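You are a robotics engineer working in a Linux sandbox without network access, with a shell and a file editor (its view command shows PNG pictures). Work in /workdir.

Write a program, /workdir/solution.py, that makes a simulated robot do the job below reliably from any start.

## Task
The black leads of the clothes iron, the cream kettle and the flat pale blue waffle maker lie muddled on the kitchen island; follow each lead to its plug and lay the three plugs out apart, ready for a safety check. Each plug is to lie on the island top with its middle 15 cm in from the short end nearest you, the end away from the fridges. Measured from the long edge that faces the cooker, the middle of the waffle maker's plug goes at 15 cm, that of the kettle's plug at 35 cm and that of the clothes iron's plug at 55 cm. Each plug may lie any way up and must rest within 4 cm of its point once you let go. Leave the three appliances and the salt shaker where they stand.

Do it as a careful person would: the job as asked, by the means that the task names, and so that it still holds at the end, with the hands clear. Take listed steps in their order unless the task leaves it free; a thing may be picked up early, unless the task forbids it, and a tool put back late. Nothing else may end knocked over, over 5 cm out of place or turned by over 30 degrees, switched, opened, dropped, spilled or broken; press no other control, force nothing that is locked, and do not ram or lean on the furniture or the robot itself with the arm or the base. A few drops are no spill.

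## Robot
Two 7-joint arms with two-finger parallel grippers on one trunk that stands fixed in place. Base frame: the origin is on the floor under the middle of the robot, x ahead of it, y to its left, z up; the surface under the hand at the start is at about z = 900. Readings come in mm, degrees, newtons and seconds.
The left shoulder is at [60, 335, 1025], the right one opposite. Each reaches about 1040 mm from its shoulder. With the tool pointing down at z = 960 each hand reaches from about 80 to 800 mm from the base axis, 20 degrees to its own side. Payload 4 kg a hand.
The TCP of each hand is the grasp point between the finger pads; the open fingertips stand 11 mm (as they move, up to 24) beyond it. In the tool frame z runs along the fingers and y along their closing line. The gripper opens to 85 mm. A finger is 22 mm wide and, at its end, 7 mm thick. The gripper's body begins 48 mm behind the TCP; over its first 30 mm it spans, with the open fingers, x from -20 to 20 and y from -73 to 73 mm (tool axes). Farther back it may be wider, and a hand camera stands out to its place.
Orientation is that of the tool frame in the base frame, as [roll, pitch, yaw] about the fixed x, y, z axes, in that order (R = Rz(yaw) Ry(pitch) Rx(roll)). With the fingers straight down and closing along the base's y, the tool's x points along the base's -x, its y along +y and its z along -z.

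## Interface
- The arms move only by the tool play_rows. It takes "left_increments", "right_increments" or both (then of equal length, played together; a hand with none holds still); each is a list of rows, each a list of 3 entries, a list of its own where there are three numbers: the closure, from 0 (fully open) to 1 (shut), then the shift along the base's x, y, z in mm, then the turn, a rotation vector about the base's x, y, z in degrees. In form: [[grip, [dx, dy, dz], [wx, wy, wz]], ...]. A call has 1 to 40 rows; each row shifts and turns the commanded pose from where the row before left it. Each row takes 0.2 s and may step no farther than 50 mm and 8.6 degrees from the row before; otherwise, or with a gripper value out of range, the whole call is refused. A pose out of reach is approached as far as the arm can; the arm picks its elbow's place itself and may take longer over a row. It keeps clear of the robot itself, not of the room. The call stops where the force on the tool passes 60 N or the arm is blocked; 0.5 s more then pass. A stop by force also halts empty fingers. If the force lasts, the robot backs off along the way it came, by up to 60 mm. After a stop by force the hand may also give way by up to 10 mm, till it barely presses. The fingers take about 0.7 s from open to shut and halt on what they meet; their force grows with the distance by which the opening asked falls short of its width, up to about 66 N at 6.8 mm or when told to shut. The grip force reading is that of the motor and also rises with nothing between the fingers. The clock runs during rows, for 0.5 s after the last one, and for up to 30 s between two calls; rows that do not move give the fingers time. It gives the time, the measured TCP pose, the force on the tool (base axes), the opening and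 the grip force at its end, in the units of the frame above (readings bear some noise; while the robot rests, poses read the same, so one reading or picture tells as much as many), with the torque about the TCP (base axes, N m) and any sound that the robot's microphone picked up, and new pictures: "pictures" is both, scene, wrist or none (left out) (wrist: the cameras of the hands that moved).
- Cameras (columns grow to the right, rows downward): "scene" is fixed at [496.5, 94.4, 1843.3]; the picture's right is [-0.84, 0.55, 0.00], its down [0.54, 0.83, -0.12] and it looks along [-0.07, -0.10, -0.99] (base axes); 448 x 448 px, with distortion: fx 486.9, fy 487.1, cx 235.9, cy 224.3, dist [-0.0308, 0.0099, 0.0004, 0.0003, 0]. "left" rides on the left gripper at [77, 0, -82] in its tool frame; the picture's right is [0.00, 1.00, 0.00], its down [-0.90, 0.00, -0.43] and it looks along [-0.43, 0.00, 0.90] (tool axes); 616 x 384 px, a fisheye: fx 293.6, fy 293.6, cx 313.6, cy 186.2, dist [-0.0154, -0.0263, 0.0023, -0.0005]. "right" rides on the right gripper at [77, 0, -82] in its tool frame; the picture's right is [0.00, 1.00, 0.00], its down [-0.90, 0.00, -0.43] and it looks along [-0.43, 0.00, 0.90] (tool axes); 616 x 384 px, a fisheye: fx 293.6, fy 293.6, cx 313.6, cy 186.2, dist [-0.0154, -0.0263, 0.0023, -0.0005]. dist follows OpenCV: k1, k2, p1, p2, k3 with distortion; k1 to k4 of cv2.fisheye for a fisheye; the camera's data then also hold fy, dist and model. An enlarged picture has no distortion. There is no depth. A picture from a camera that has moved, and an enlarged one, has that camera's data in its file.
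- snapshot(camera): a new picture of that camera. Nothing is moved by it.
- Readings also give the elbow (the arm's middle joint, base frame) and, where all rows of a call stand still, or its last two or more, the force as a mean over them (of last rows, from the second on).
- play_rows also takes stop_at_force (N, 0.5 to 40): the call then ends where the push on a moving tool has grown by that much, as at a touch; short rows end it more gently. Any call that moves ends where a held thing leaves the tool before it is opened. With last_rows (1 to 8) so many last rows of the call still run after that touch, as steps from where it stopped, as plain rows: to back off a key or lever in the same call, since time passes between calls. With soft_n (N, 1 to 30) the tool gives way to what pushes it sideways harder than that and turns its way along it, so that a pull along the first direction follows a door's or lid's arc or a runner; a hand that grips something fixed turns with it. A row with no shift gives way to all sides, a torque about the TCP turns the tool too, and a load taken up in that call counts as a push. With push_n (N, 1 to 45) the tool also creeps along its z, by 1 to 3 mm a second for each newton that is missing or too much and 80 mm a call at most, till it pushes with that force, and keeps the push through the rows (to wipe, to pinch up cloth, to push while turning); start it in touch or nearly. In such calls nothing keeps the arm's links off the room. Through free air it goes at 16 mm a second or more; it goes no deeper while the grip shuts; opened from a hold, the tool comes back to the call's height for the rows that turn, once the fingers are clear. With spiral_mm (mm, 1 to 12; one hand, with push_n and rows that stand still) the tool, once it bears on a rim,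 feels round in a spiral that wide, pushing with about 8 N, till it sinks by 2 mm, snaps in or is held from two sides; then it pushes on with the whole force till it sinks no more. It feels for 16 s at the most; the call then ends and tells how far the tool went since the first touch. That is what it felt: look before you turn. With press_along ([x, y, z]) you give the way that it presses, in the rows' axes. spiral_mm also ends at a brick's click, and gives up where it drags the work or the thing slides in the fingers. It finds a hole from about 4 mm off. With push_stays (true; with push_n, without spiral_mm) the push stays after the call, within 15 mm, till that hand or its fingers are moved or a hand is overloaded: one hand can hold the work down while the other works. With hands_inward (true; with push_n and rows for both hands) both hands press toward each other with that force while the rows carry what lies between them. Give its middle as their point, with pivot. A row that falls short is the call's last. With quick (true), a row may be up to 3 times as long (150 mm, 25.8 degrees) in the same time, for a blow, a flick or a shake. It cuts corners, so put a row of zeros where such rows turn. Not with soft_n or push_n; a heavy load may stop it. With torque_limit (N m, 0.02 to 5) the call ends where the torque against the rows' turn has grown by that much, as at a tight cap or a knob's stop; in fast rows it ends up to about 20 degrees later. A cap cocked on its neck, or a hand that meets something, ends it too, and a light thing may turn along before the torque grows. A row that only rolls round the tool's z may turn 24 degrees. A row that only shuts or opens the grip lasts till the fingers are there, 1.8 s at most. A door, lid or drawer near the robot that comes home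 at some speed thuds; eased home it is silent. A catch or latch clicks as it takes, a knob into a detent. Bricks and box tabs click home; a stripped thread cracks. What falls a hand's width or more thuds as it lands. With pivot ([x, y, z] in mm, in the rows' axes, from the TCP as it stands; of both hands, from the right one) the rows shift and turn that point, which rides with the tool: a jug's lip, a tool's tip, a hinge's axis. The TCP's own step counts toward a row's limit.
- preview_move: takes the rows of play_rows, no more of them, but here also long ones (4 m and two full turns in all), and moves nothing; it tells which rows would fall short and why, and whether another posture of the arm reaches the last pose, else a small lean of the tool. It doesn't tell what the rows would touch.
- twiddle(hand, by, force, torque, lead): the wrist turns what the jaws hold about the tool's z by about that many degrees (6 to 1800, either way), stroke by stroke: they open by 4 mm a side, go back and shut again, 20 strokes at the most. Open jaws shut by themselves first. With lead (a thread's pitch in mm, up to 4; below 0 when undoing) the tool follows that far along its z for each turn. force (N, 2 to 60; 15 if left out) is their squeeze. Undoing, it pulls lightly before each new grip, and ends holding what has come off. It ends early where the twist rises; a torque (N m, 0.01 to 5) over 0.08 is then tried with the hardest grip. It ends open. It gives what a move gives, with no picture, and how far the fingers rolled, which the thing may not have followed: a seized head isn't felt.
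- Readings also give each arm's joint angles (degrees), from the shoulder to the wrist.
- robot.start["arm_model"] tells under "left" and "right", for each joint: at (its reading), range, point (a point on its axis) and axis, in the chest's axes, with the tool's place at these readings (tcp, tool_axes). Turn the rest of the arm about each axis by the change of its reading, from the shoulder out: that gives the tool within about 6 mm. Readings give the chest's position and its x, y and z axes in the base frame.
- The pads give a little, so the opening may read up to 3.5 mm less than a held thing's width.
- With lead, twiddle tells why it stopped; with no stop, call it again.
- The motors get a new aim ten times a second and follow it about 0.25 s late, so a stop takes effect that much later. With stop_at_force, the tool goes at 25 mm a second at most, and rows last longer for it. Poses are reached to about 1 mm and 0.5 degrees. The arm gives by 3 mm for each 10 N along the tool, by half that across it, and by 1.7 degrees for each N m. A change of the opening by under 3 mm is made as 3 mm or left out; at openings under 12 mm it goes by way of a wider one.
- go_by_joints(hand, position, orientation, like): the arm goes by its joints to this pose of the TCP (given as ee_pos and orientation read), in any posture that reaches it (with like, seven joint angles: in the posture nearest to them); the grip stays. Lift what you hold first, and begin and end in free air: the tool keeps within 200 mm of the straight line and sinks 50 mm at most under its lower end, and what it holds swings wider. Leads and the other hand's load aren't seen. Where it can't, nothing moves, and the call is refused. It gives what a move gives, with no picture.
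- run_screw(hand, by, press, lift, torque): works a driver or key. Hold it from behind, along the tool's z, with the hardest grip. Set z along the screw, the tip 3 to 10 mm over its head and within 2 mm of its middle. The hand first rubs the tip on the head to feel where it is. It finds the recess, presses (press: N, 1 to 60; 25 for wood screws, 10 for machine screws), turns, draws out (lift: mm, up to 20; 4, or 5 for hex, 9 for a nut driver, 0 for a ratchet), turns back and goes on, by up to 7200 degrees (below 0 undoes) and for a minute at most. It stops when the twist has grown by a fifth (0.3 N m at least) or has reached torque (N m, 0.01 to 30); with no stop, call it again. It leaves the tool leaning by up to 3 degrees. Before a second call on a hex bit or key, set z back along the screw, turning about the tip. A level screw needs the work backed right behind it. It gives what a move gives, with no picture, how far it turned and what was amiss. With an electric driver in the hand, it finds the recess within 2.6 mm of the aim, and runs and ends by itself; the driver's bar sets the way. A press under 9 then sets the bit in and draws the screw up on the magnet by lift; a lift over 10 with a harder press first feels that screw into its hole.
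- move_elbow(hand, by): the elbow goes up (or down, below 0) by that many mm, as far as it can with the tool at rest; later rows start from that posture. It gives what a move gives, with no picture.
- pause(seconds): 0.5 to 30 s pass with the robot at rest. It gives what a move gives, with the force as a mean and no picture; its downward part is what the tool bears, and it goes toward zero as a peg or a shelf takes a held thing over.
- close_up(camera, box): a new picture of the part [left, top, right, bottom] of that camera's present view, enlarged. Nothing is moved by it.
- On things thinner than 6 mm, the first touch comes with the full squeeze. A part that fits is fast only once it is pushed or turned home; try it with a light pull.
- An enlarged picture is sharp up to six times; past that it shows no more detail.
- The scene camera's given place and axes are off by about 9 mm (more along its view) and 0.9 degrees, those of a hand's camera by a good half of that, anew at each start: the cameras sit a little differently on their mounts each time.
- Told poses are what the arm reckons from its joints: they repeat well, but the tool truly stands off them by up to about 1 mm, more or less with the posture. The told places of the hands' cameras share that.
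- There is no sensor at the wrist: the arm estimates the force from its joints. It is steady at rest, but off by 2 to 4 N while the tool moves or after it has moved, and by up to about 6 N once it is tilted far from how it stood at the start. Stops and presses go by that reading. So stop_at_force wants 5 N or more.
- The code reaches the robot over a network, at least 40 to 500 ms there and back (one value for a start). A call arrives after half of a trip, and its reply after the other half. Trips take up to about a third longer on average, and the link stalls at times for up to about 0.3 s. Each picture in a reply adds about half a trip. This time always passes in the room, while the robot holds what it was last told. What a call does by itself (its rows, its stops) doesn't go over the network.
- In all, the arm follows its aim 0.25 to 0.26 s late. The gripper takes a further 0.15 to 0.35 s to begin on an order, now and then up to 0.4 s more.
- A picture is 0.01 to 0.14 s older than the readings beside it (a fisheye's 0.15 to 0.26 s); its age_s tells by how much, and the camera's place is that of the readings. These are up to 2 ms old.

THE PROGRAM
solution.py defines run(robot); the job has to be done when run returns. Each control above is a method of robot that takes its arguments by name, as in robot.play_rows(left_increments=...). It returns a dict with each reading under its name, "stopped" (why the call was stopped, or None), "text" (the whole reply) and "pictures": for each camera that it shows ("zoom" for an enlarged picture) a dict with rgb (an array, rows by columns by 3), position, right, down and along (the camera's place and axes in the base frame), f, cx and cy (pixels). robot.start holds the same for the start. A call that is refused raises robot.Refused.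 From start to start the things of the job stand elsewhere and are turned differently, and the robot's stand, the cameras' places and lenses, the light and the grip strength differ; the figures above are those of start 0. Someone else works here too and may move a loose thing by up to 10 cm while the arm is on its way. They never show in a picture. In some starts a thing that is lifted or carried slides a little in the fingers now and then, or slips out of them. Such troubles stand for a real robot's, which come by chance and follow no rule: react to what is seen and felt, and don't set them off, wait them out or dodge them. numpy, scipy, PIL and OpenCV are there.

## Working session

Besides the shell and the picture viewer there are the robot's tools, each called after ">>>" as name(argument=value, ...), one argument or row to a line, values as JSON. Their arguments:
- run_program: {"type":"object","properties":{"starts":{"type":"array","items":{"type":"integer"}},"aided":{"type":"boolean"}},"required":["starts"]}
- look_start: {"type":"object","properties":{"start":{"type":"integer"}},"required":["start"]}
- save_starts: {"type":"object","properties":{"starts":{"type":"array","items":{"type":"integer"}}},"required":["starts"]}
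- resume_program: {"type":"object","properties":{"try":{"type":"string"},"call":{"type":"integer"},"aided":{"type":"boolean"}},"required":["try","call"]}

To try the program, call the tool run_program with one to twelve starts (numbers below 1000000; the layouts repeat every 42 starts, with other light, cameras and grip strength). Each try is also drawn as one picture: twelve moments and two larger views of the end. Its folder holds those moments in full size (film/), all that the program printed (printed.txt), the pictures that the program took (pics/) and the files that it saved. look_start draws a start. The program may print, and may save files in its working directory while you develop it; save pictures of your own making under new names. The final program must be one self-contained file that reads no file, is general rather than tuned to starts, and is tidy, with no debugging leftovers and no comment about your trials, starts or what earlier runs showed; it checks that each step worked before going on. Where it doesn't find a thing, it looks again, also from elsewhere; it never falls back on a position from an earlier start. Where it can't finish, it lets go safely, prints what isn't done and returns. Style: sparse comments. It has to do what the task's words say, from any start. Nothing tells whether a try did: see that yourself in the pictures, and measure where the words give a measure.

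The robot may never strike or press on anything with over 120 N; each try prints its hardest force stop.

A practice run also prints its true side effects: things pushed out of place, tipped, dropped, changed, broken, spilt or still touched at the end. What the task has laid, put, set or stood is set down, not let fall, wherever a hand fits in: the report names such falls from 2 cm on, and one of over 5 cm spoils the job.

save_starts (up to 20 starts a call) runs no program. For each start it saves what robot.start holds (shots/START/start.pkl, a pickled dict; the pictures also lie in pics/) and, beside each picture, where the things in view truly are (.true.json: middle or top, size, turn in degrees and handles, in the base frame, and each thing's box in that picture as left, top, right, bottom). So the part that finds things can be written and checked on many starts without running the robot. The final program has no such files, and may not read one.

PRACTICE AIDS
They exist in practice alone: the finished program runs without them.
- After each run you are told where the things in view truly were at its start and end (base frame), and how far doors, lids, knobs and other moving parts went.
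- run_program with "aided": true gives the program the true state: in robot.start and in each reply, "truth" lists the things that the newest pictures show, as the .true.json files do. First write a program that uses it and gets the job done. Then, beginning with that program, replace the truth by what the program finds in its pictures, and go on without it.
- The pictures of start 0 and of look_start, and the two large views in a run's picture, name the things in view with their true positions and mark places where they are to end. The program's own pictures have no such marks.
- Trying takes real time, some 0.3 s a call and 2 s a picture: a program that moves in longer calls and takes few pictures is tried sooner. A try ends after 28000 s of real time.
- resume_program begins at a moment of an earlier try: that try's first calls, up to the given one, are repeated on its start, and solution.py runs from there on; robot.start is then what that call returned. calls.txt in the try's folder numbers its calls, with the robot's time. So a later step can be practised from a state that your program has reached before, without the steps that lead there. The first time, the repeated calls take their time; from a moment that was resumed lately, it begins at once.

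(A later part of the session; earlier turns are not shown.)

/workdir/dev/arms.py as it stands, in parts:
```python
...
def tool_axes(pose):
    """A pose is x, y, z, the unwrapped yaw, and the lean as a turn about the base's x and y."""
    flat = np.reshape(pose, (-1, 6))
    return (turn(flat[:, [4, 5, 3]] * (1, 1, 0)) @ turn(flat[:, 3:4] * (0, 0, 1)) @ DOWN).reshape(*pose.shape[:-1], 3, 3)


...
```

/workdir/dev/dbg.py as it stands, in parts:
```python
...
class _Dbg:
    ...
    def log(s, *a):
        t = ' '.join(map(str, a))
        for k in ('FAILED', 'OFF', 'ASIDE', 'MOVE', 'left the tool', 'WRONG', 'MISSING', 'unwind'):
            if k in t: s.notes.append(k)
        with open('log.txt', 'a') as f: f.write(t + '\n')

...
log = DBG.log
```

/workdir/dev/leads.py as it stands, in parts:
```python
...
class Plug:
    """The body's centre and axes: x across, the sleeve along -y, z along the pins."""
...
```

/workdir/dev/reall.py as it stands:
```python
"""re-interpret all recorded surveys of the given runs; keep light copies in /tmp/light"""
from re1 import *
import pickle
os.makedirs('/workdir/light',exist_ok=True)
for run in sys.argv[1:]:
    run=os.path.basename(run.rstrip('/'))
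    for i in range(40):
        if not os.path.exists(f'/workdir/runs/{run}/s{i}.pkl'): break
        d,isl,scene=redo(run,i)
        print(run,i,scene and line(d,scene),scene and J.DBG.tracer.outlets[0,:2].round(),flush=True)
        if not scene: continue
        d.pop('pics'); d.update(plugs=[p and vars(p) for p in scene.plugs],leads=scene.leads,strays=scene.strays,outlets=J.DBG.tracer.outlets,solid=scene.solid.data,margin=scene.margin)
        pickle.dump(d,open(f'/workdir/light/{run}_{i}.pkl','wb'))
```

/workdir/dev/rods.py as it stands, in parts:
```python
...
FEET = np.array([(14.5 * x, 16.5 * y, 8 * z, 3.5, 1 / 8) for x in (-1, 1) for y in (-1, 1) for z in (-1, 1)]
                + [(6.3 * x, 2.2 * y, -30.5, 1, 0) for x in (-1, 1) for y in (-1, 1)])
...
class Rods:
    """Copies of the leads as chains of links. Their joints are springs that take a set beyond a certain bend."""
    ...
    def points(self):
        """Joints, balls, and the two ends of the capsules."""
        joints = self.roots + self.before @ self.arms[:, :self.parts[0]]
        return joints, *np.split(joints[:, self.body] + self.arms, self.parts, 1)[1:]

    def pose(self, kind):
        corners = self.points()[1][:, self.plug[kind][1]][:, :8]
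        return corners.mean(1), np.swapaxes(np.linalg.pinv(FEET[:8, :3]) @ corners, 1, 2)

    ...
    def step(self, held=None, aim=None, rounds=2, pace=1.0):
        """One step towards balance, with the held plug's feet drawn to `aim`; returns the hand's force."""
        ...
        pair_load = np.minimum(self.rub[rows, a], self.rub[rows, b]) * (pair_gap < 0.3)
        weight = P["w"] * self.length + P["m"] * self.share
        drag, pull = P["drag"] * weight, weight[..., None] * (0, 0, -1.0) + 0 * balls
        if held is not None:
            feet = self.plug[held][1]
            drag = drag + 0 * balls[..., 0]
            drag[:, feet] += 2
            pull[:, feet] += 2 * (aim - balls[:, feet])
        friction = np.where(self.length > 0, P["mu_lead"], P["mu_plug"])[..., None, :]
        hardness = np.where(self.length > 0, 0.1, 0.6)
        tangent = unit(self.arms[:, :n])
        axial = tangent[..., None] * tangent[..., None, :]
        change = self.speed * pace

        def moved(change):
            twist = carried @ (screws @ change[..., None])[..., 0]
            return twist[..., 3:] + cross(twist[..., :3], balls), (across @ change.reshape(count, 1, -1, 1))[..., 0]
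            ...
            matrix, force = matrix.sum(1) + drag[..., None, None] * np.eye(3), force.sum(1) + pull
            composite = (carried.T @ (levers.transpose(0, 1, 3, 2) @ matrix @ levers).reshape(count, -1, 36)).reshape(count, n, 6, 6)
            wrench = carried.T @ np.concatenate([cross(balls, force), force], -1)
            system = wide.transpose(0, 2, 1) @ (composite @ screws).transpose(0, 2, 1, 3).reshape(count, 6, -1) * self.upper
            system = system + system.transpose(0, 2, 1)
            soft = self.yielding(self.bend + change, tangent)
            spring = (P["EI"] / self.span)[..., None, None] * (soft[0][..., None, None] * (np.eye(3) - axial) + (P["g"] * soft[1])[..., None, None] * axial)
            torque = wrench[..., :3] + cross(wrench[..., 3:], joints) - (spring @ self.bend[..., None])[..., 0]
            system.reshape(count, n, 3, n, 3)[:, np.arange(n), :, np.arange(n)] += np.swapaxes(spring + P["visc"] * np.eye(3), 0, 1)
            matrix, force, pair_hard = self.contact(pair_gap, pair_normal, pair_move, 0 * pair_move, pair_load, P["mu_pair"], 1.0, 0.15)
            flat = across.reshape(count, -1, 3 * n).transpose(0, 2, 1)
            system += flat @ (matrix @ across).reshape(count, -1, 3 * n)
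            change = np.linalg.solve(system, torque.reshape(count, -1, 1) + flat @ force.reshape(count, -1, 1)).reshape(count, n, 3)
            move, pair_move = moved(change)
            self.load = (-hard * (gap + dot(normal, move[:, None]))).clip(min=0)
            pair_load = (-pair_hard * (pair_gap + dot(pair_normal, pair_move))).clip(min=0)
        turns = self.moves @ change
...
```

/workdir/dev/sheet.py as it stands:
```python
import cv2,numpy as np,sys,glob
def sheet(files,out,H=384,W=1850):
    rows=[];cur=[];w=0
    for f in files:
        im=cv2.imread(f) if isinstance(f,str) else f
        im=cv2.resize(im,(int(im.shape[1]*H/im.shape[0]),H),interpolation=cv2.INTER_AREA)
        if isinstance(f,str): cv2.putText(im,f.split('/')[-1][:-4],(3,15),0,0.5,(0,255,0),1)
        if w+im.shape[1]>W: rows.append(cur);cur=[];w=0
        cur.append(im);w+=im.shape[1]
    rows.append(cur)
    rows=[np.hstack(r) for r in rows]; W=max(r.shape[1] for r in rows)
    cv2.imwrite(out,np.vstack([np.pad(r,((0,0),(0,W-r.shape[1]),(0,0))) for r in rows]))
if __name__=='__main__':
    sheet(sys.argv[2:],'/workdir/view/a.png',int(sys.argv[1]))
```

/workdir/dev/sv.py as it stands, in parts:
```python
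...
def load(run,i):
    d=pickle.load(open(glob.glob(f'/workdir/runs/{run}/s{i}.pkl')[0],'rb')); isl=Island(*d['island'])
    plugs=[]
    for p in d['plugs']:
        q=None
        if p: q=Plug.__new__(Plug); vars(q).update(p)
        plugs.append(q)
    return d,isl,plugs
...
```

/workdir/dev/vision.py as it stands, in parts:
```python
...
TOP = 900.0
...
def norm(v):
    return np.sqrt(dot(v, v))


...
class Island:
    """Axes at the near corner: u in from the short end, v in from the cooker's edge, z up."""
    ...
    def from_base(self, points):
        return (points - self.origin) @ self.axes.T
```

```bash
cd /workdir/dev; cat > ident.py <<'E'
from rods import *
import glob,pickle,os,sys,time
N=['waffle iron plug','kettle base plug','iron plug']
P0=dict(EI=5000.,g=1.,w=6e-4,m=.45,mu_lead=.6,mu_plug=.6,mu_pair=.5,ky=.006,kt=.006,mix=1.,drag=.004,visc=.3)
def light(run,i):
    f=f'/workdir/light/{run}_{i}.pkl'
    if not os.path.exists(f): return None
    d=pickle.load(open(f,'rb')); isl=d['isl']=Island(*d['island']); ps=[]
    for k,p in enumerate(d['plugs']):
        q=None
        if p:
            q=Plug.__new__(Plug); vars(q).update(p); off=isl.from_base(np.array(d['T'][N[k]]['centre']))-q.centre
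            if off@q.axes[:,2]>0: q.axes=q.axes*(-1,1,-1)
            if norm(off+10*q.axes[:,2])>6 or (k<2 and abs(5*len(q.lead)-(450,323)[k])>22): q=None
        ps.append(q)
    d['plugs']=ps; d['axis']=isl.from_base(np.r_[d['K'],TOP])[:2]; return d
def trajectory(d0,d1):
    a=d1['act']
    if not a or a['kind']==2 or not d0['plugs'][a['kind']]: return None
    st={s[0]:s for s in a['stages']}; isl=d1['isl']; k=a['kind']; p=d0['plugs'][k]
    if 'set' not in st or norm((st['over'][1]-a['poses'][-2])[:4])>8: return None
    poses=[st['grip'][1],*a['poses'][1:-1],st['set'][1]]; way=[poses[0]]
    for t in poses[1:]:
        c=t-way[-1]; n=int(np.ceil(max(norm(c[:3])/8,(abs(c[3])+norm(c[4:]))/9,1))); way+=list(np.linspace(way[-1],t,n+1)[1:])
    way=np.array(way+[way[-1]]*3); A=isl.axes@tool_axes(way); X=isl.from_base(way[:,:3])
    def carried(pts): return X[:,None]+((pts-X[0])@A[0])@A.transpose(0,2,1)
    mid=carried(p.points(np.array([[0,0,-10.]])))[-1,0]
    if norm(mid-isl.from_base(np.array(st['set'][2][N[k]]['centre'])))>8: return None
    return carried(p.points(FEET[:,:3]))
def cases(pattern='*'):
    out=[]
    for run in sorted({os.path.basename(f).rsplit('_',1)[0] for f in glob.glob(f'/workdir/light/{pattern}_0.pkl')}):
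        ds=[]
        for i in range(40):
            d=light(run,i)
            if d is None: break
            ds.append(d)
        for k in (0,1):
            seq=[]
            for i,(d0,d1) in enumerate(zip(ds,ds[1:])):
                if d1['act'] and d1['act']['kind']==k:
                    t=trajectory(d0,d1)
                    seq.append((f'{run[2:3]}:{run[9:]}/{i+1}',d0,d1,t) if t is not None and d1['plugs'][k] else None)
            if any(seq): out.append((k,seq))
    return out
def nodes(plug,n):
    c=plug.lead[::-1]; s=np.r_[0,np.cumsum(norm(np.diff(c,axis=0)))]
    return np.column_stack([np.interp(np.linspace(0,s[-1],n),s,v) for v in c.T])
def batch(Ps): return {k:np.array([p[k] for p in Ps])[:,None] for k in Ps[0]}
def make(d,kinds,P,count,spacing):
    Q=dict(P); r=Rods({k:d['plugs'][k] for k in kinds},d['axis'],d['outlets'][0,0],Q,spacing,count); return r
def settle(r,passes=3,steps=3):
    arms=r.arms.copy()
    for i in range(passes):
        r.arms=arms.copy(); r.speed*=0
        for _ in range(steps): r.step()
    r.speed*=0
def simulate(k,seq,Ps,spacing=20,carry=1.0,keep=None,both=False):
    P=batch(Ps); out=[]; bend=None
    for c in seq:
        if c is None: bend=None; continue
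        name,d0,d1,traj=c; kinds=[k]+([1-k] if both and d0['plugs'][1-k] else [])
        r=make(d0,kinds,P,len(Ps),spacing); n=r.plug[k][0]+1
        if bend is not None:
            r.bend[:,:n]=carry*bend[:,np.linspace(0,bend.shape[1]-1,n).round().astype(int)]
        settle(r); j0=r.points()[0][:,:n].copy()
        for aim in traj[1:]: f=r.step(k,aim)
        jh=r.points()[0][:,:n].copy(); ch=r.pose(k)[0]
        r.speed*=0
        for _ in range(25): r.step()
        j=r.points()[0][:,:n]; c,A=r.pose(k); q=d1['plugs'][k]; bend=r.bend[:,:n].copy()
        out.append(dict(name=name,shape=norm(j-nodes(q,n)).mean(1),plug=norm((c-q.centre)[:,:2]),base=norm((ch-q.centre)[:,:2]),pred=norm((c-ch)[:,:2]),ang=np.degrees(Rotation.from_matrix(A@q.axes.T).magnitude()),j=j,j0=j0,jh=jh,c=c,A=A,q=q,p=d0['plugs'][k]))
    return out
if __name__=='__main__':
    C=cases(); t=time.time(); R=[]
    Ps=[dict(P0,EI=e,ky=y/e) for e in (3000,10000,30000) for y in (20,60,180)]
    for k,seq in C: R+=simulate(k,seq,Ps)
    print(len(R),time.time()-t,'base',np.mean([r['base'][0] for r in R]))
    for key in ('shape','plug','ang','pred'): print(key,np.mean([r[key] for r in R],0).round(1))
E
sed -i 's/friction = np.where(self.length > 0, P\["mu_lead"\], P\["mu_plug"\])\[..., None, :\]/friction = np.where(self.length > 0, P["mu_lead"], P["mu_plug"])[:, None]/; s/spring + P\["visc"\] \* np.eye(3)/spring + P["visc"][..., None, None] * np.eye(3)/' rods.py
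export OMP_NUM_THREADS=1 OPENBLAS_NUM_THREADS=1; python ident.py
```

```text
23 4.509737491607666 base 64.12467293405555
shape [43.4 33.4 37.8 50.6 38.7 28.3 53.2 47.4 33.4]
plug [58.8 41.6 47.5 64.8 45.7 33.2 64.5 58.2 40.7]
ang [42.2 31.4 37.7 60.7 32.7 22.4 65.2 55.8 31.3]
pred [ 8.9 34.7 38.1  2.6 27.  56.4  1.3  7.6 60.7]
```

```bash
cd /workdir/dev; cat > fit.py <<'E'
from ident import *
import json
def loss(R):
    rob=lambda x,s:s*np.log1p(x/s)
    return np.mean([rob(r['shape'],15)+.5*rob(r['plug'],15)+.15*rob(r['ang'],20) for r in R],0)
def fit(C,start,free,gens=18,pop=24,sig=.5,seed=0,**kw):
    rng=np.random.default_rng(seed); m=np.log([start[k] for k in free]); S=np.eye(len(m))*sig**2
    def mk(x):
        p=dict(start,**dict(zip(free,np.exp(x)))); p['ky']=p['My']/p['EI']; p['kt']=p['ky']*p['tr']; return p
    for g in range(gens):
        X=rng.multivariate_normal(m,S,pop); X[0]=m; R=[]
        for k,seq in C: R+=simulate(k,seq,[mk(x) for x in X],**kw)
        L=np.nan_to_num(loss(R),nan=1e3); o=np.argsort(L)[:pop//3]; w=np.log(len(o)+.5)-np.log(np.arange(1,len(o)+1)); w/=w.sum()
        D=X[o]-m; S=.75*S+.25*(D.T*w)@D; m=m+w@D
        if g%6==5 or g==gens-1: print(g,'%.2f'%L[0],[ '%s %.1f'%(key,np.mean([r[key][0] for r in R])) for key in ('shape','plug','ang')],{k:float('%.3g'%v) for k,v in zip(free,np.exp(m))},flush=True)
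    return mk(m)
if __name__=='__main__':
    C=cases(); print(sum(c is not None for k,s in C for c in s))
    start=dict(P0,EI=12000.,My=150.,tr=1.,**eval(sys.argv[1]))
    p=fit(C,start,sys.argv[2].split(','),**eval(sys.argv[3])); json.dump(p,open(sys.argv[4],'w'))
E
export OMP_NUM_THREADS=1 OPENBLAS_NUM_THREADS=1; sed -i 's/start=dict(P0,EI=12000.,My=150.,tr=1.,\*\*eval(sys.argv\[1\]))/start={**P0,**dict(EI=12000.,My=150.,tr=1.),**eval(sys.argv[1])}/' fit.py; time python fit.py "{}" EI,My,g,w,mu_lead,mu_plug,mix "{}" /tmp/p1.json; wc -l /tmp/reall.txt
```

```text
24
5 19.56 ['shape 23.8', 'plug 29.0', 'ang 21.8'] {'EI': 7380.0, 'My': 106.0, 'g': 0.794, 'w': 0.000726, 'mu_lead': 0.738, 'mu_plug': 0.268, 'mix': 0.675}
11 18.46 ['shape 21.9', 'plug 25.1', 'ang 18.8'] {'EI': 6660.0, 'My': 92.9, 'g': 0.603, 'w': 0.000593, 'mu_lead': 0.802, 'mu_plug': 0.241, 'mix': 1.29}
17 18.66 ['shape 22.8', 'plug 24.3', 'ang 19.7'] {'EI': 6620.0, 'My': 91.4, 'g': 0.782, 'w': 0.000526, 'mu_lead': 0.936, 'mu_plug': 0.285, 'mix': 2.05}
60 /tmp/reall.txt
real	2m51.988s
user	2m33.439s
sys	0m16.704s
```

```bash
cd /workdir/dev; cat > show.py <<'E'
from ident import *
from sheet import sheet
import json
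def panel(r,b=0,S=.62):
    im=np.full((300,300,3),235,'u1')
    def top(P): return np.int32(np.c_[(P[:,1]-60)*S,(P[:,0]-70)*S]*8)
    def side(P): return np.int32(np.c_[(P[:,1]-60)*S,296-P[:,2]*S]*8)
    for f in (top,side):
        for c,col,w in ((r['p'].lead,(170,170,170),2),(r['jh'][b],(0,190,0),1),(r['q'].lead,(0,0,0),2),(r['j'][b],(0,0,255),1)): cv2.polylines(im,[f(c)],False,col,w,cv2.LINE_AA,3)
        box=np.array([[0,-33,0],[0,-20,0],[18,-20,0],[18,20,0],[-18,20,0],[-18,-20,0],[0,-20,0.],[0,0,0],[0,0,-31]])
        for c,A,col in ((r['q'].centre,r['q'].axes,(0,0,0)),(r['c'][b],r['A'][b],(0,0,255))): cv2.polylines(im,[f(c+box@A.T)],False,col,1,cv2.LINE_AA,3)
    cv2.putText(im,'%s b%d p%d e%d'%(r['name'],r['base'][b],r['pred'][b],r['plug'][b]),(3,14),0,.45,(0,0,0),1); im[:,-1]=0; im[-1]=0
    return im
if __name__=='__main__':
    p=json.load(open(sys.argv[1])); kw=eval(sys.argv[2]); R=[]
    for k,seq in cases(): R+=simulate(k,seq,[p],**kw)
    sel=eval(sys.argv[3]) if len(sys.argv)>3 else slice(0,24)
    R=sel(R) if callable(sel) else R[sel]
    sheet([panel(r) for r in R],'/workdir/view/a.png',300,1800)
E
export OMP_NUM_THREADS=1 OPENBLAS_NUM_THREADS=1; python show.py /tmp/p1.json "{}"
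```

```text
(no output)
```

View /workdir/view/a.png

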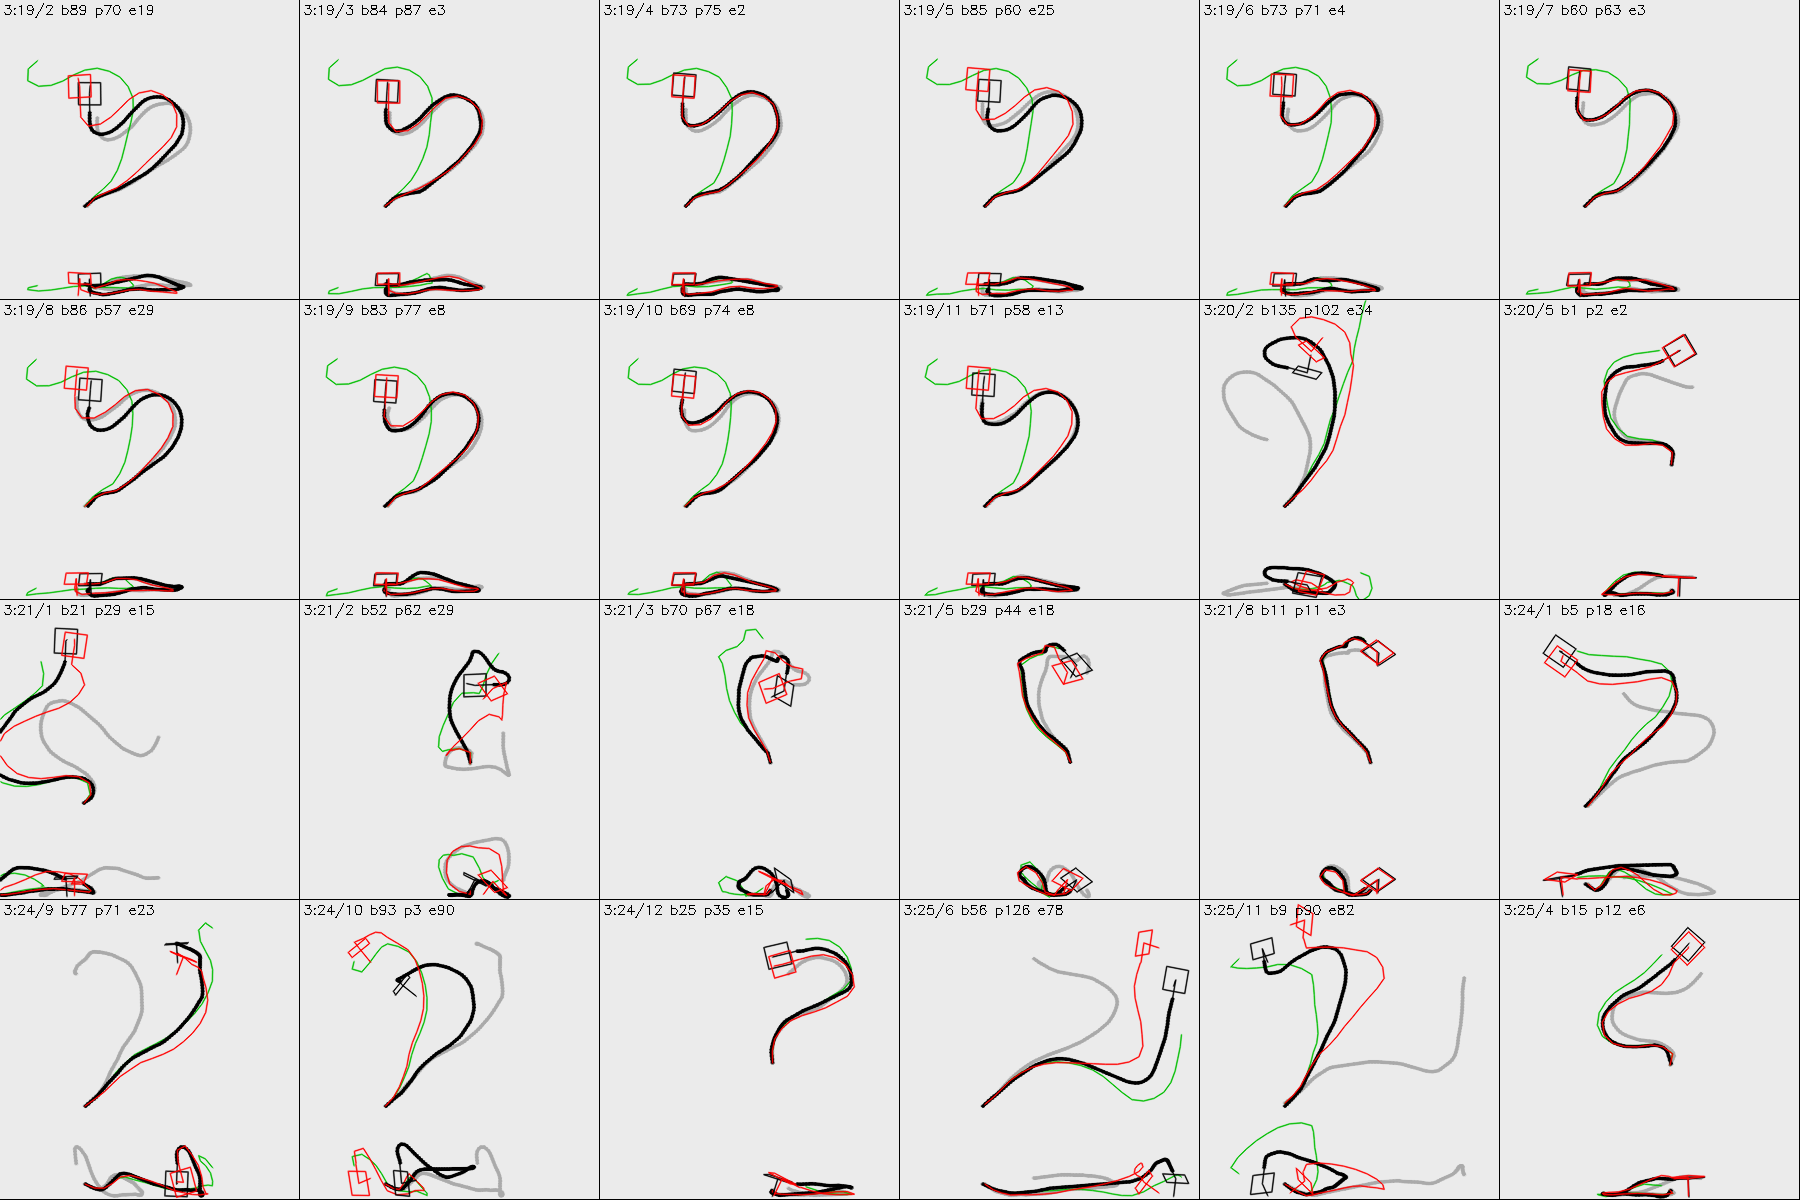

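```bash
cd /workdir/dev; export OMP_NUM_THREADS=1 OPENBLAS_NUM_THREADS=1; cat > t34.py <<'E'
from ident import *
import json
p=json.load(open('/tmp/p1.json')); R=[]
for k,seq in cases(): R+=simulate(k,seq,[p,p,dict(p,EI=9000)])
print(' '.join('%s:%s'%(r['name'],r['shape'].round().astype(int).tolist()) for r in R))
r=R[1]; print(np.c_[r['j'][0],nodes(r['q'],len(r['j'][0]))].round()[::4])
E
python t34.py
```

```text
3:19/2:[14, 14, 7] 3:19/3:[5, 5, 4] 3:19/4:[3, 3, 3] 3:19/5:[16, 16, 13] 3:19/6:[4, 4, 3] 3:19/7:[4, 4, 3] 3:19/8:[15, 15, 15] 3:19/9:[6, 6, 6] 3:19/10:[4, 4, 5] 3:19/11:[10, 10, 9] 3:20/2:[41, 41, 27] 3:20/5:[5, 5, 5] 3:21/1:[27, 27, 40] 3:21/2:[72, 72, 76] 3:21/3:[23, 23, 23] 3:21/5:[5, 5, 10] 3:21/8:[3, 3, 4] 3:24/1:[19, 19, 23] 3:24/9:[16, 16, 16] 3:24/10:[69, 69, 69] 3:24/12:[10, 10, 11] 3:25/6:[32, 32, 40] 3:25/11:[45, 45, 64] 3:25/4:[8, 8, 8] 3:26/1:[13, 13, 15] 3:26/3:[5, 5, 16] 3:27/2:[42, 42, 28] 3:27/4:[28, 28, 23] 4:19/1:[25, 25, 30] 4:19/2:[49, 49, 48] 4:19/3:[117, 117, 117]
[[402. 196.  20. 402. 198.  20.]
 [365. 266.  26. 368. 268.  26.]
 [316. 328.  24. 315. 328.  19.]
 [245. 347.  11. 242. 344.  12.]
 [240. 278.  11. 238. 274.  14.]
 [282. 214.   5. 280. 209.   2.]]
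```

```bash
sleep 570; wc -l /tmp/reall.txt; tail -1 /tmp/reall.txt
```

```text
118 /tmp/reall.txt
011_start5 0 margin 139 | m2 L430 e0 y-2 t4/4 | m2 L325 e1 y0 t1/2 | m3 L245 e1 y0 t5/6  [402. 196.]
```

```bash
sleep 400; wc -l /tmp/reall.txt; tail -1 /tmp/reall.txt; pgrep -f reall; grep "BAD\|MISS\|None" /tmp/reall.txt | grep -v "e[0-9] y[-0-9]* t[6-9][0-9]/[6-9][0-9] BAD\|e1[01] y[-0-9]* t[6-9][0-9]/[6-9][0-9] BAD" | cut -c1-140
```

```text
159 /tmp/reall.txt
010_start4 0 margin 68 | m0 L450 e1 y0 t1/2 | m3 L325 e1 y2 t2/1 | m1 L1135 e1 y1 t6/4  [402. 196.]
2802
013_start24 6 margin 1 | m5 L475 e61 y102 t31/88 BAD | m43 L10 e61 y-104 t87/30 BAD | m3 L215 e0 y-1 t6/6  [402. 198.]
013_start24 11 margin 159 | m34 L445 e9 y-176 t75/102 BAD | m4 L320 e1 y-1 t25/27 | m3 L215 e0 y-1 t6/6  [402. 197.]
013_start25 0 margin 52 | m71 L450 e3 y2 t19/0 BAD | m6 L325 e2 y0 t3/3 | m5 L345 e2 y-1 t5/8  [402. 194.]
013_start25 1 margin 143 | m86 L450 e3 y0 t17/1 BAD | m4 L315 e1 y-1 t3/3 | m5 L270 e2 y-1 t13/18  [402. 193.]
013_start26 0 margin 41 | m30 L450 e2 y0 t4/1 | m4 L320 e3 y-1 t19/2 BAD | m0 L245 e0 y0 t2/0  [397. 196.]
013_start27 0 margin 40 | m2 L380 e0 y1 t2/3 BAD | m4 L325 e1 y-1 t12/10 | m1 L165 e0 y0 t0/1  [402. 196.]
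013_start27 1 margin 64 | m4 L365 e0 y1 t1/3 BAD | m31 L325 e1 y1 t16/12 | m4 L165 e0 y0 t0/1  [402. 200.]
013_start27 2 margin 51 | m3 L370 e1 y1 t1/3 BAD | m59 L320 e6 y-166 t66/95 | m2 L165 e0 y0 t2/1  [402. 196.]
013_start27 3 margin 27 | m3 L355 e1 y1 t0/3 BAD | m46 L320 e7 y-177 t78/95 | m6 L130 e2 y0 t9/6  [402. 196.]
013_start27 4 margin 7 | m3 L400 e0 y1 t1/3 BAD | m11 L315 e0 y0 t47/45 | m17 L130 e3 y0 t15/6  [402. 196.]
013_start27 5 margin 26 | m12 L10 e1 y1 t47/45 BAD | m12 L320 e0 y1 t47/45 | m9 L130 e2 y0 t9/6  [402. 196.]
013_start27 6 margin 44 | m13 L10 e0 y5 t49/45 BAD | m12 L320 e0 y0 t47/45 | m19 L130 e3 y0 t15/6  [402. 196.]
013_start27 8 margin 36 | m12 L10 e1 y3 t49/45 BAD | m10 L320 e6 y-1 t46/45 | m9 L130 e2 y-1 t11/6  [402. 196.]
013_start27 9 margin 38 | m13 L10 e0 y5 t49/45 BAD | m13 L320 e0 y1 t47/45 | m10 L130 e2 y0 t8/6  [402. 196.]
013_start27 10 margin 69 | m13 L615 e1 y3 t48/45 BAD | m11 L320 e0 y0 t46/45 | m17 L130 e3 y-1 t15/6  [402. 196.]
013_start27 11 margin 44 | m13 L10 e0 y2 t47/45 BAD | m11 L320 e6 y0 t47/45 | m9 L130 e2 y0 t9/6  [402. 196.]
011_start15 4 margin 66 | m13 L375 e1 y3 t47/44 BAD | m0 L325 e0 y1 t0/1 | m14 L125 e2 y-1 t16/8  [402. 200.]
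011_start15 6 margin 55 | m11 L380 e1 y3 t47/44 BAD | m1 L325 e0 y0 t1/1 | m1 L125 e0 y0 t7/8  [402. 196.]
011_start15 11 margin 59 | m10 L370 e1 y0 t43/44 BAD | m0 L325 e0 y0 t2/1 | m6 L130 e2 y-3 t15/8  [402. 199.]
011_start15 12 margin 55 | m13 L370 e1 y1 t45/44 BAD | m1 L325 e1 y0 t1/1 | m3 L130 e1 y-1 t12/8  [402. 198.]
```

```bash
cd /workdir/dev; export OMP_NUM_THREADS=1 OPENBLAS_NUM_THREADS=1; while pgrep -f reall.py >/dev/null; do sleep 5; done
nohup python fit.py "dict(EI=8000,My=100,mu_plug=.35,mu_lead=.8)" EI,My,g,w,mu_lead,mu_plug,mix,drag "dict(gens=18,pop=18,sig=.4)" /tmp/p2.json > /tmp/f2.txt 2>&1 &
python fit.py "dict(EI=8000,My=100,mu_plug=.35,mu_lead=.8,mix=0.)" EI,My,g,w,mu_lead,mu_plug,tr,drag "dict(gens=18,pop=18,sig=.4)" /tmp/p3.json > /tmp/f3.txt 2>&1 & sleep 200; cat /tmp/f2.txt /tmp/f3.txt
```

```text
64
5 18.09 ['shape 20.6', 'plug 24.0', 'ang 21.7'] {'EI': 6310.0, 'My': 94.9, 'g': 1.25, 'w': 0.000851, 'mu_lead': 0.823, 'mu_plug': 0.54, 'mix': 1.09, 'drag': 0.00404}
64
5 17.59 ['shape 19.9', 'plug 22.7', 'ang 21.7'] {'EI': 5600.0, 'My': 77.7, 'g': 1.75, 'w': 0.000763, 'mu_lead': 0.796, 'mu_plug': 0.475, 'tr': 0.971, 'drag': 0.00597}
```

```bash
while pgrep -f "fit.py" >/dev/null; do sleep 5; done; cat /tmp/f2.txt /tmp/f3.txt
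```

```text
64
5 18.09 ['shape 20.6', 'plug 24.0', 'ang 21.7'] {'EI': 6310.0, 'My': 94.9, 'g': 1.25, 'w': 0.000851, 'mu_lead': 0.823, 'mu_plug': 0.54, 'mix': 1.09, 'drag': 0.00404}
11 17.61 ['shape 20.1', 'plug 22.6', 'ang 22.0'] {'EI': 5750.0, 'My': 81.4, 'g': 1.6, 'w': 0.000727, 'mu_lead': 0.713, 'mu_plug': 0.569, 'mix': 0.835, 'drag': 0.0114}
17 17.58 ['shape 20.4', 'plug 21.3', 'ang 23.0'] {'EI': 3490.0, 'My': 53.4, 'g': 2.21, 'w': 0.000574, 'mu_lead': 0.585, 'mu_plug': 0.299, 'mix': 0.632, 'drag': 0.0486}
64
5 17.59 ['shape 19.9', 'plug 22.7', 'ang 21.7'] {'EI': 5600.0, 'My': 77.7, 'g': 1.75, 'w': 0.000763, 'mu_lead': 0.796, 'mu_plug': 0.475, 'tr': 0.971, 'drag': 0.00597}
11 17.26 ['shape 19.6', 'plug 21.7', 'ang 22.0'] {'EI': 5080.0, 'My': 67.7, 'g': 2.41, 'w': 0.000632, 'mu_lead': 0.761, 'mu_plug': 0.492, 'tr': 1.35, 'drag': 0.00809}
17 17.21 ['shape 19.5', 'plug 21.6', 'ang 22.6'] {'EI': 5220.0, 'My': 68.9, 'g': 2.38, 'w': 0.000627, 'mu_lead': 0.844, 'mu_plug': 0.508, 'tr': 1.69, 'drag': 0.00918}
```

```bash
cd /workdir/dev; export OMP_NUM_THREADS=1 OPENBLAS_NUM_THREADS=1; nohup python fit.py "dict(EI=6000,My=80,mu_plug=.5,mu_lead=.8,mix=0.,g=30,tr=10)" EI,My,w,mu_lead,mu_plug,drag "dict(gens=12,pop=15,sig=.35)" /tmp/p4.json > /tmp/f4.txt 2>&1 & python show.py /tmp/p3.json "{}" "lambda R:sorted(R,key=lambda r:-r['shape'][0])[:24]"
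```

```text
(no output)
```

View /workdir/view/a.png

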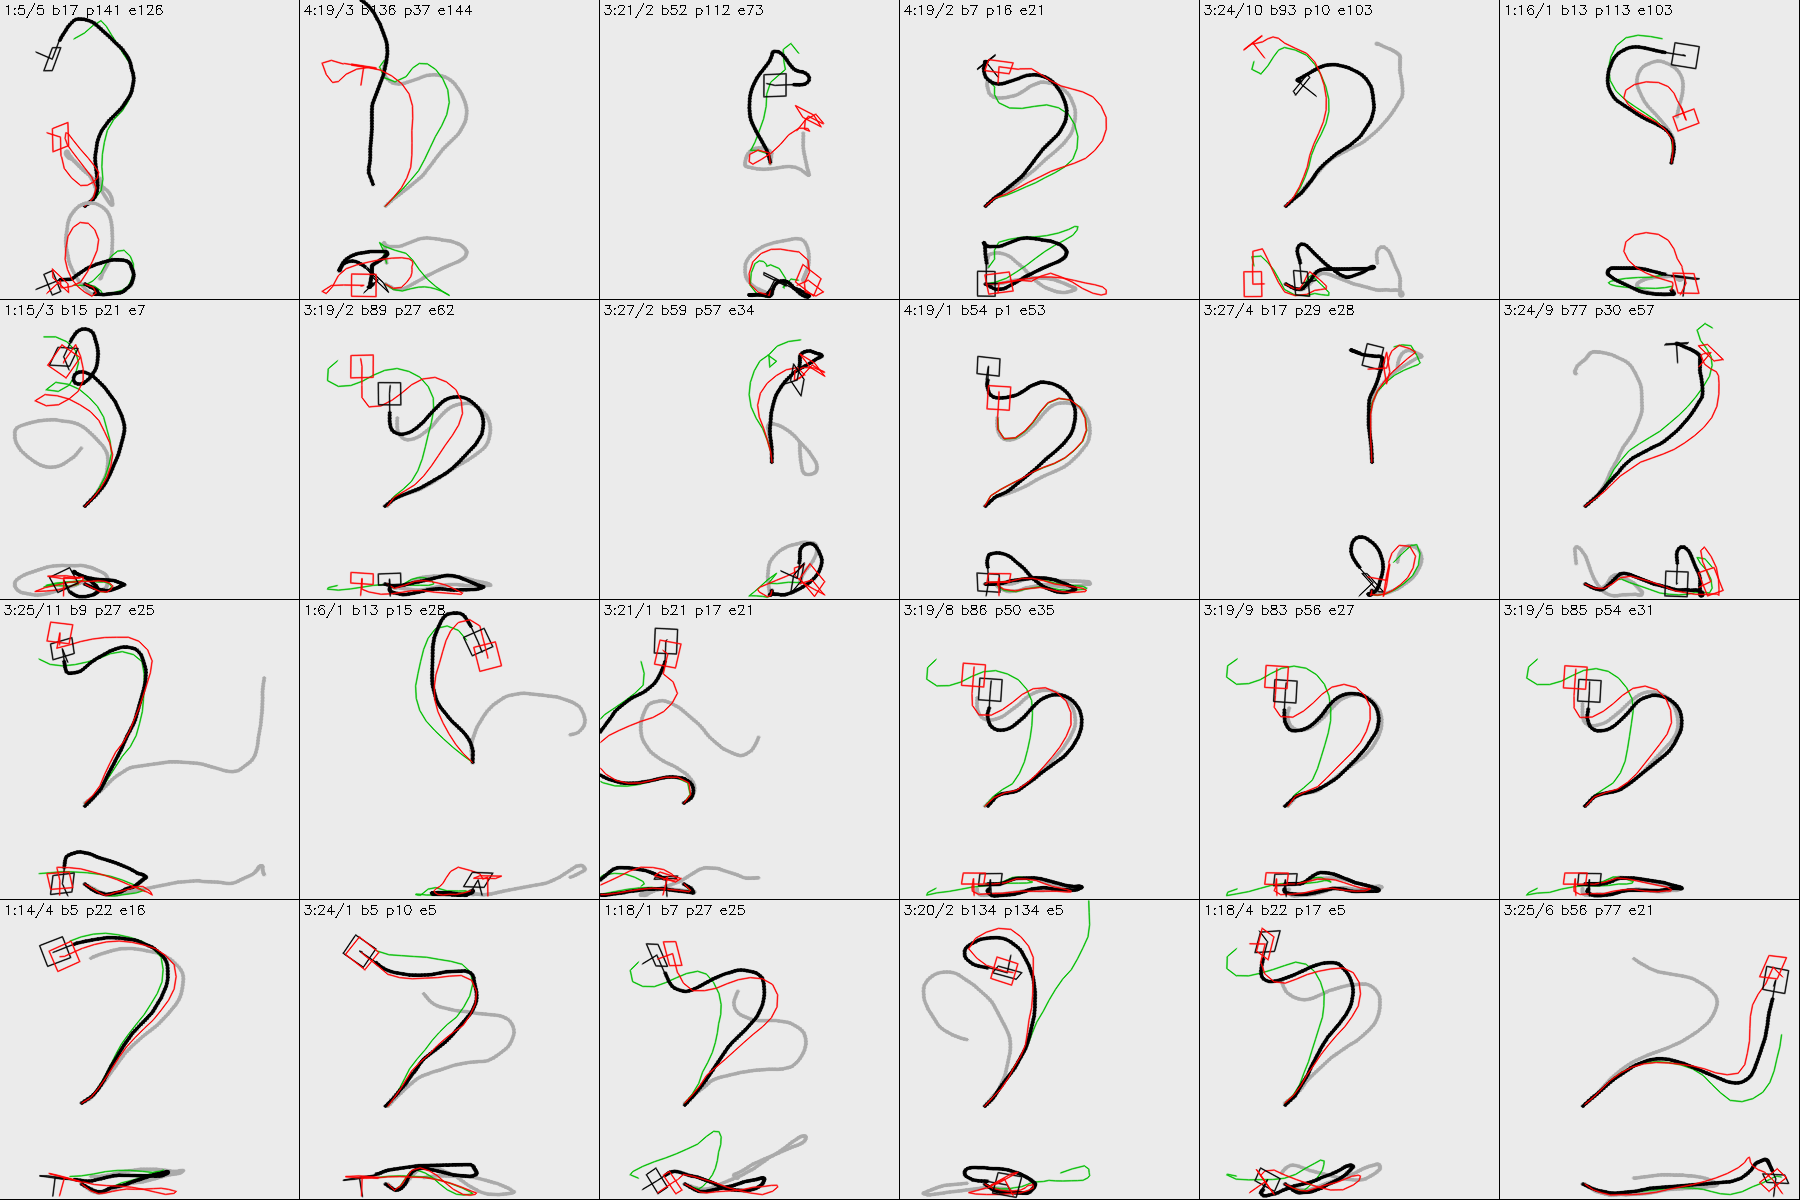

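```bash
cd /workdir/dev; export OMP_NUM_THREADS=1 OPENBLAS_NUM_THREADS=1; cat /tmp/f4.txt; cat > t35.py <<'E'
from fit import *
C=cases(); want=['4:19/1','4:19/2','3:19/2','1:5/5','1:16/1','3:21/2','1:15/3','1:6/1','3:27/2','3:25/6','3:25/11','3:20/2','3:24/9','3:24/10','3:21/1']
one={c[0]:(k,[c]) for k,s in C for c in s if c}
rng=np.random.default_rng(1); Ps=[]
for i in range(400):
    lu=lambda a,b:float(np.exp(rng.uniform(np.log(a),np.log(b))))
    p=dict(P0,EI=lu(2000,30000),ky=lu(.002,.03),g=lu(.15,8),mix=0.,w=lu(3e-4,1.5e-3),mu_plug=lu(.25,.9),mu_lead=lu(.4,1),drag=.008); p['kt']=p['ky']*lu(.15,5)/p['g']; Ps.append(p)
S={}
for n in want:
    r=simulate(*one[n],Ps)[0]; S[n]=r['shape']; o=np.argsort(r['shape'])[:16]
    f=lambda fn:'%s'%np.array(['%.2g'%v for v in np.percentile([fn(Ps[i]) for i in o],(20,50,80))]).astype(float).tolist()
    print(n,'best %.0f %.0f'%(r['shape'][o[0]],r['shape'][o[-1]]),'EI',f(lambda p:p['EI']/1e3),'ky',f(lambda p:p['ky']*1e3),'g',f(lambda p:p['g']),'Mt/My',f(lambda p:p['kt']*p['g']/p['ky']),'w',f(lambda p:p['w']*1e4),flush=True)
pickle.dump((Ps,S),open('/tmp/scan.pkl','wb'))
E
python t35.py
```

```text
4:19/1 best 18 24 EI [12.0, 18.0, 21.0] ky [4.8, 5.4, 7.7] g [0.34, 1.3, 2.8] Mt/My [0.28, 0.38, 1.1] w [6.0, 8.2, 10.0]
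4:19/2 best 30 35 EI [8.3, 17.0, 23.0] ky [2.3, 3.3, 9.8] g [0.36, 0.76, 2.8] Mt/My [0.21, 0.46, 0.67] w [3.7, 5.0, 6.9]
3:19/2 best 3 5 EI [20.0, 23.0, 26.0] ky [12.0, 18.0, 23.0] g [0.32, 1.3, 5.1] Mt/My [0.46, 0.9, 2.2] w [5.4, 6.7, 8.8]
1:5/5 best 25 33 EI [2.2, 2.8, 5.4] ky [4.0, 4.9, 11.0] g [0.27, 0.5, 1.4] Mt/My [0.81, 2.9, 3.9] w [4.2, 4.9, 6.5]
1:16/1 best 9 14 EI [2.4, 3.4, 5.5] ky [6.8, 7.6, 10.0] g [0.28, 0.58, 1.2] Mt/My [0.81, 1.7, 2.4] w [4.3, 6.1, 10.0]
3:21/2 best 38 42 EI [2.5, 2.8, 19.0] ky [2.2, 2.9, 13.0] g [1.2, 3.5, 4.8] Mt/My [0.81, 2.5, 4.5] w [4.6, 8.0, 11.0]
1:15/3 best 24 32 EI [2.5, 2.9, 4.9] ky [6.7, 9.8, 15.0] g [1.2, 1.8, 6.1] Mt/My [0.21, 0.91, 4.3] w [7.2, 10.0, 12.0]
1:6/1 best 6 12 EI [2.5, 2.7, 3.3] ky [5.2, 11.0, 14.0] g [0.35, 0.97, 1.3] Mt/My [0.22, 0.35, 1.7] w [3.9, 4.5, 12.0]
3:27/2 best 23 36 EI [4.8, 9.0, 21.0] ky [3.0, 8.2, 14.0] g [0.29, 0.73, 4.6] Mt/My [0.83, 1.3, 3.3] w [3.8, 6.3, 11.0]
3:25/6 best 7 11 EI [6.1, 8.5, 12.0] ky [6.4, 7.0, 9.0] g [0.28, 0.83, 1.4] Mt/My [0.28, 0.54, 1.2] w [3.6, 4.5, 6.0]
3:25/11 best 17 21 EI [6.9, 10.0, 15.0] ky [2.9, 3.7, 5.5] g [0.24, 0.8, 3.7] Mt/My [0.19, 0.33, 0.49] w [3.8, 6.6, 11.0]
3:20/2 best 17 26 EI [5.1, 13.0, 24.0] ky [12.0, 17.0, 21.0] g [0.2, 0.33, 2.2] Mt/My [0.74, 1.1, 2.5] w [3.8, 6.6, 8.7]
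3:24/9 best 7 12 EI [4.9, 8.4, 18.0] ky [5.4, 6.1, 9.4] g [0.32, 2.1, 3.2] Mt/My [1.1, 1.7, 4.1] w [4.4, 7.6, 11.0]
3:24/10 best 26 37 EI [18.0, 25.0, 28.0] ky [5.9, 8.3, 12.0] g [1.4, 2.8, 5.1] Mt/My [0.32, 0.72, 2.2] w [4.3, 5.9, 8.9]
3:21/1 best 11 14 EI [3.0, 5.1, 8.5] ky [3.5, 6.1, 7.7] g [1.1, 4.1, 6.5] Mt/My [0.3, 1.0, 3.7] w [5.0, 8.6, 12.0]
```

```bash
cd /workdir/dev; export OMP_NUM_THREADS=1 OPENBLAS_NUM_THREADS=1; cat /tmp/f4.txt; cat > t36.py <<'E'
from fit import *
C=cases(); E=[2000,3500,6000,10000,18000,30000]; Y=[.004,.006,.009,.013,.02]
Ps=[dict(P0,EI=e,ky=y,kt=y,g=1.,mix=1.,w=7e-4,mu_plug=.55,mu_lead=.7,drag=.008) for e in E for y in Y]
for k,s in sorted(C,key=lambda c:(int([x for x in c[1] if x][0][0].split(':')[1].split('/')[0]),c[0])):
    R=simulate(k,s,Ps); L=np.mean([r['shape'] for r in R],0).reshape(len(E),len(Y)); o=np.unravel_index(L.argmin(),L.shape)
    print('WK'[k],R[0]['name'].split('/')[0],len(R),'by EI',L.min(1).round().astype(int),'by ky',L.min(0).round().astype(int),'back',[int(r['base'][0]) for r in R][:5])
E
python t36.py
```

```text
64
5 17.58 ['shape 18.3', 'plug 20.7', 'ang 22.8'] {'EI': 4100.0, 'My': 54.7, 'w': 0.000543, 'mu_lead': 0.883, 'mu_plug': 0.376, 'drag': 0.00408}
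K 0:2 1 by EI [ 6  6  6  5  7 17] by ky [7 5 5 5 5] back [19]
W 0:4 1 by EI [ 6  8  7  7 20 33] by ky [ 7  6 12 12 12] back [8]
K 0:4 1 by EI [ 7  6  5  9 17 21] by ky [7 5 5 5 5] back [9]
W 1:5 1 by EI [17 25 33 55 64 66] by ky [33 30 24 47 17] back [17]
K 1:5 3 by EI [18  8  5  7 10 12] by ky [14 11  7  5  8] back [47, 76, 57]
W 1:6 2 by EI [ 6  7  7  7  8 15] by ky [6 7 7 7 7] back [21, 4]
K 1:6 1 by EI [ 9 16 20 25 30 35] by ky [12 14 15  9 17] back [13]
W 0:7 1 by EI [5 2 3 3 4 4] by ky [4 3 2 2 2] back [0]
K 0:7 1 by EI [ 3  3  3  3  4 13] by ky [3 3 3 3 3] back [2]
W 0:9 1 by EI [2 3 3 3 4 5] by ky [2 2 2 2 2] back [1]
K 0:9 1 by EI [ 9  9 10 11 24 33] by ky [11 10  9 10 16] back [16]
W 0:10 1 by EI [ 3  4  4  7 34 57] by ky [6 4 3 3 3] back [5]
K 0:11 1 by EI [ 7  8  9  8 11 20] by ky [7 7 7 7 7] back [9]
W 1:13 1 by EI [ 4  5  6  6  8 20] by ky [5 5 5 4 4] back [2]
K 1:13 1 by EI [11  9  4  6  7  8] by ky [8 6 4 4 4] back [15]
W 1:14 2 by EI [14 15 16 11 14 23] by ky [13 11 14 15 15] back [12, 5]
K 1:14 1 by EI [4 6 7 5 6 5] by ky [5 5 6 4 6] back [19]
W 1:15 1 by EI [34 40 40 40 41 41] by ky [37 40 45 42 34] back [15]
K 1:15 1 by EI [4 4 4 4 4 5] by ky [5 4 4 5 6] back [11]
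W 1:16 1 by EI [4 5 6 7 7 6] by ky [5 4 4 4 4] back [5]
K 1:16 2 by EI [14 11 16 13 18 21] by ky [18 13 11 12 17] back [13, 9]
K 1:17 1 by EI [17  8 11 10 14 18] by ky [27 16 10  8 11] back [46]
W 1:18 3 by EI [19 14 15 14 26 28] by ky [26 15 14 18 20] back [7, 22, 13]
K 1:18 3 by EI [13 13  9  8  9 10] by ky [13  9  8  9 12] back [18, 37, 36]
W 3:19 10 by EI [44 19 13  9  7  6] by ky [41 23  7  6  6] back [89, 84, 73, 85, 73]
W 4:19 3 by EI [67 63 60 63 62 63] by ky [63 62 60 63 63] back [54, 7, 136]
W 3:20 1 by EI [48 45 46 17 26 32] by ky [46 45 30 17 37] back [135]
K 3:20 1 by EI [4 3 4 4 4 8] by ky [5 4 3 4 6] back [1]
W 3:21 1 by EI [17 16 16 16 17 28] by ky [16 16 16 18 30] back [21]
K 3:21 4 by EI [24 24 25 24 25 28] by ky [24 25 26 29 28] back [52, 70, 29, 11]
W 3:24 3 by EI [32 34 33 32 31 30] by ky [30 32 35 32 32] back [5, 77, 93]
K 3:24 1 by EI [9 9 9 9 9 8] by ky [8 9 9 9 9] back [25]
W 3:25 2 by EI [21 18 17 17 20 19] by ky [19 20 17 18 21] back [56, 9]
K 3:25 1 by EI [9 8 8 8 6 8] by ky [ 6  6  7  9 10] back [15]
W 3:26 1 by EI [10 10 10 10 15 26] by ky [10 10 10 10 10] back [7]
K 3:26 1 by EI [ 4  4  4  5 11 24] by ky [4 4 4 4 4] back [4]
K 3:27 2 by EI [34 34 28 27 37 42] by ky [38 34 31 27 35] back [59, 17]
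```

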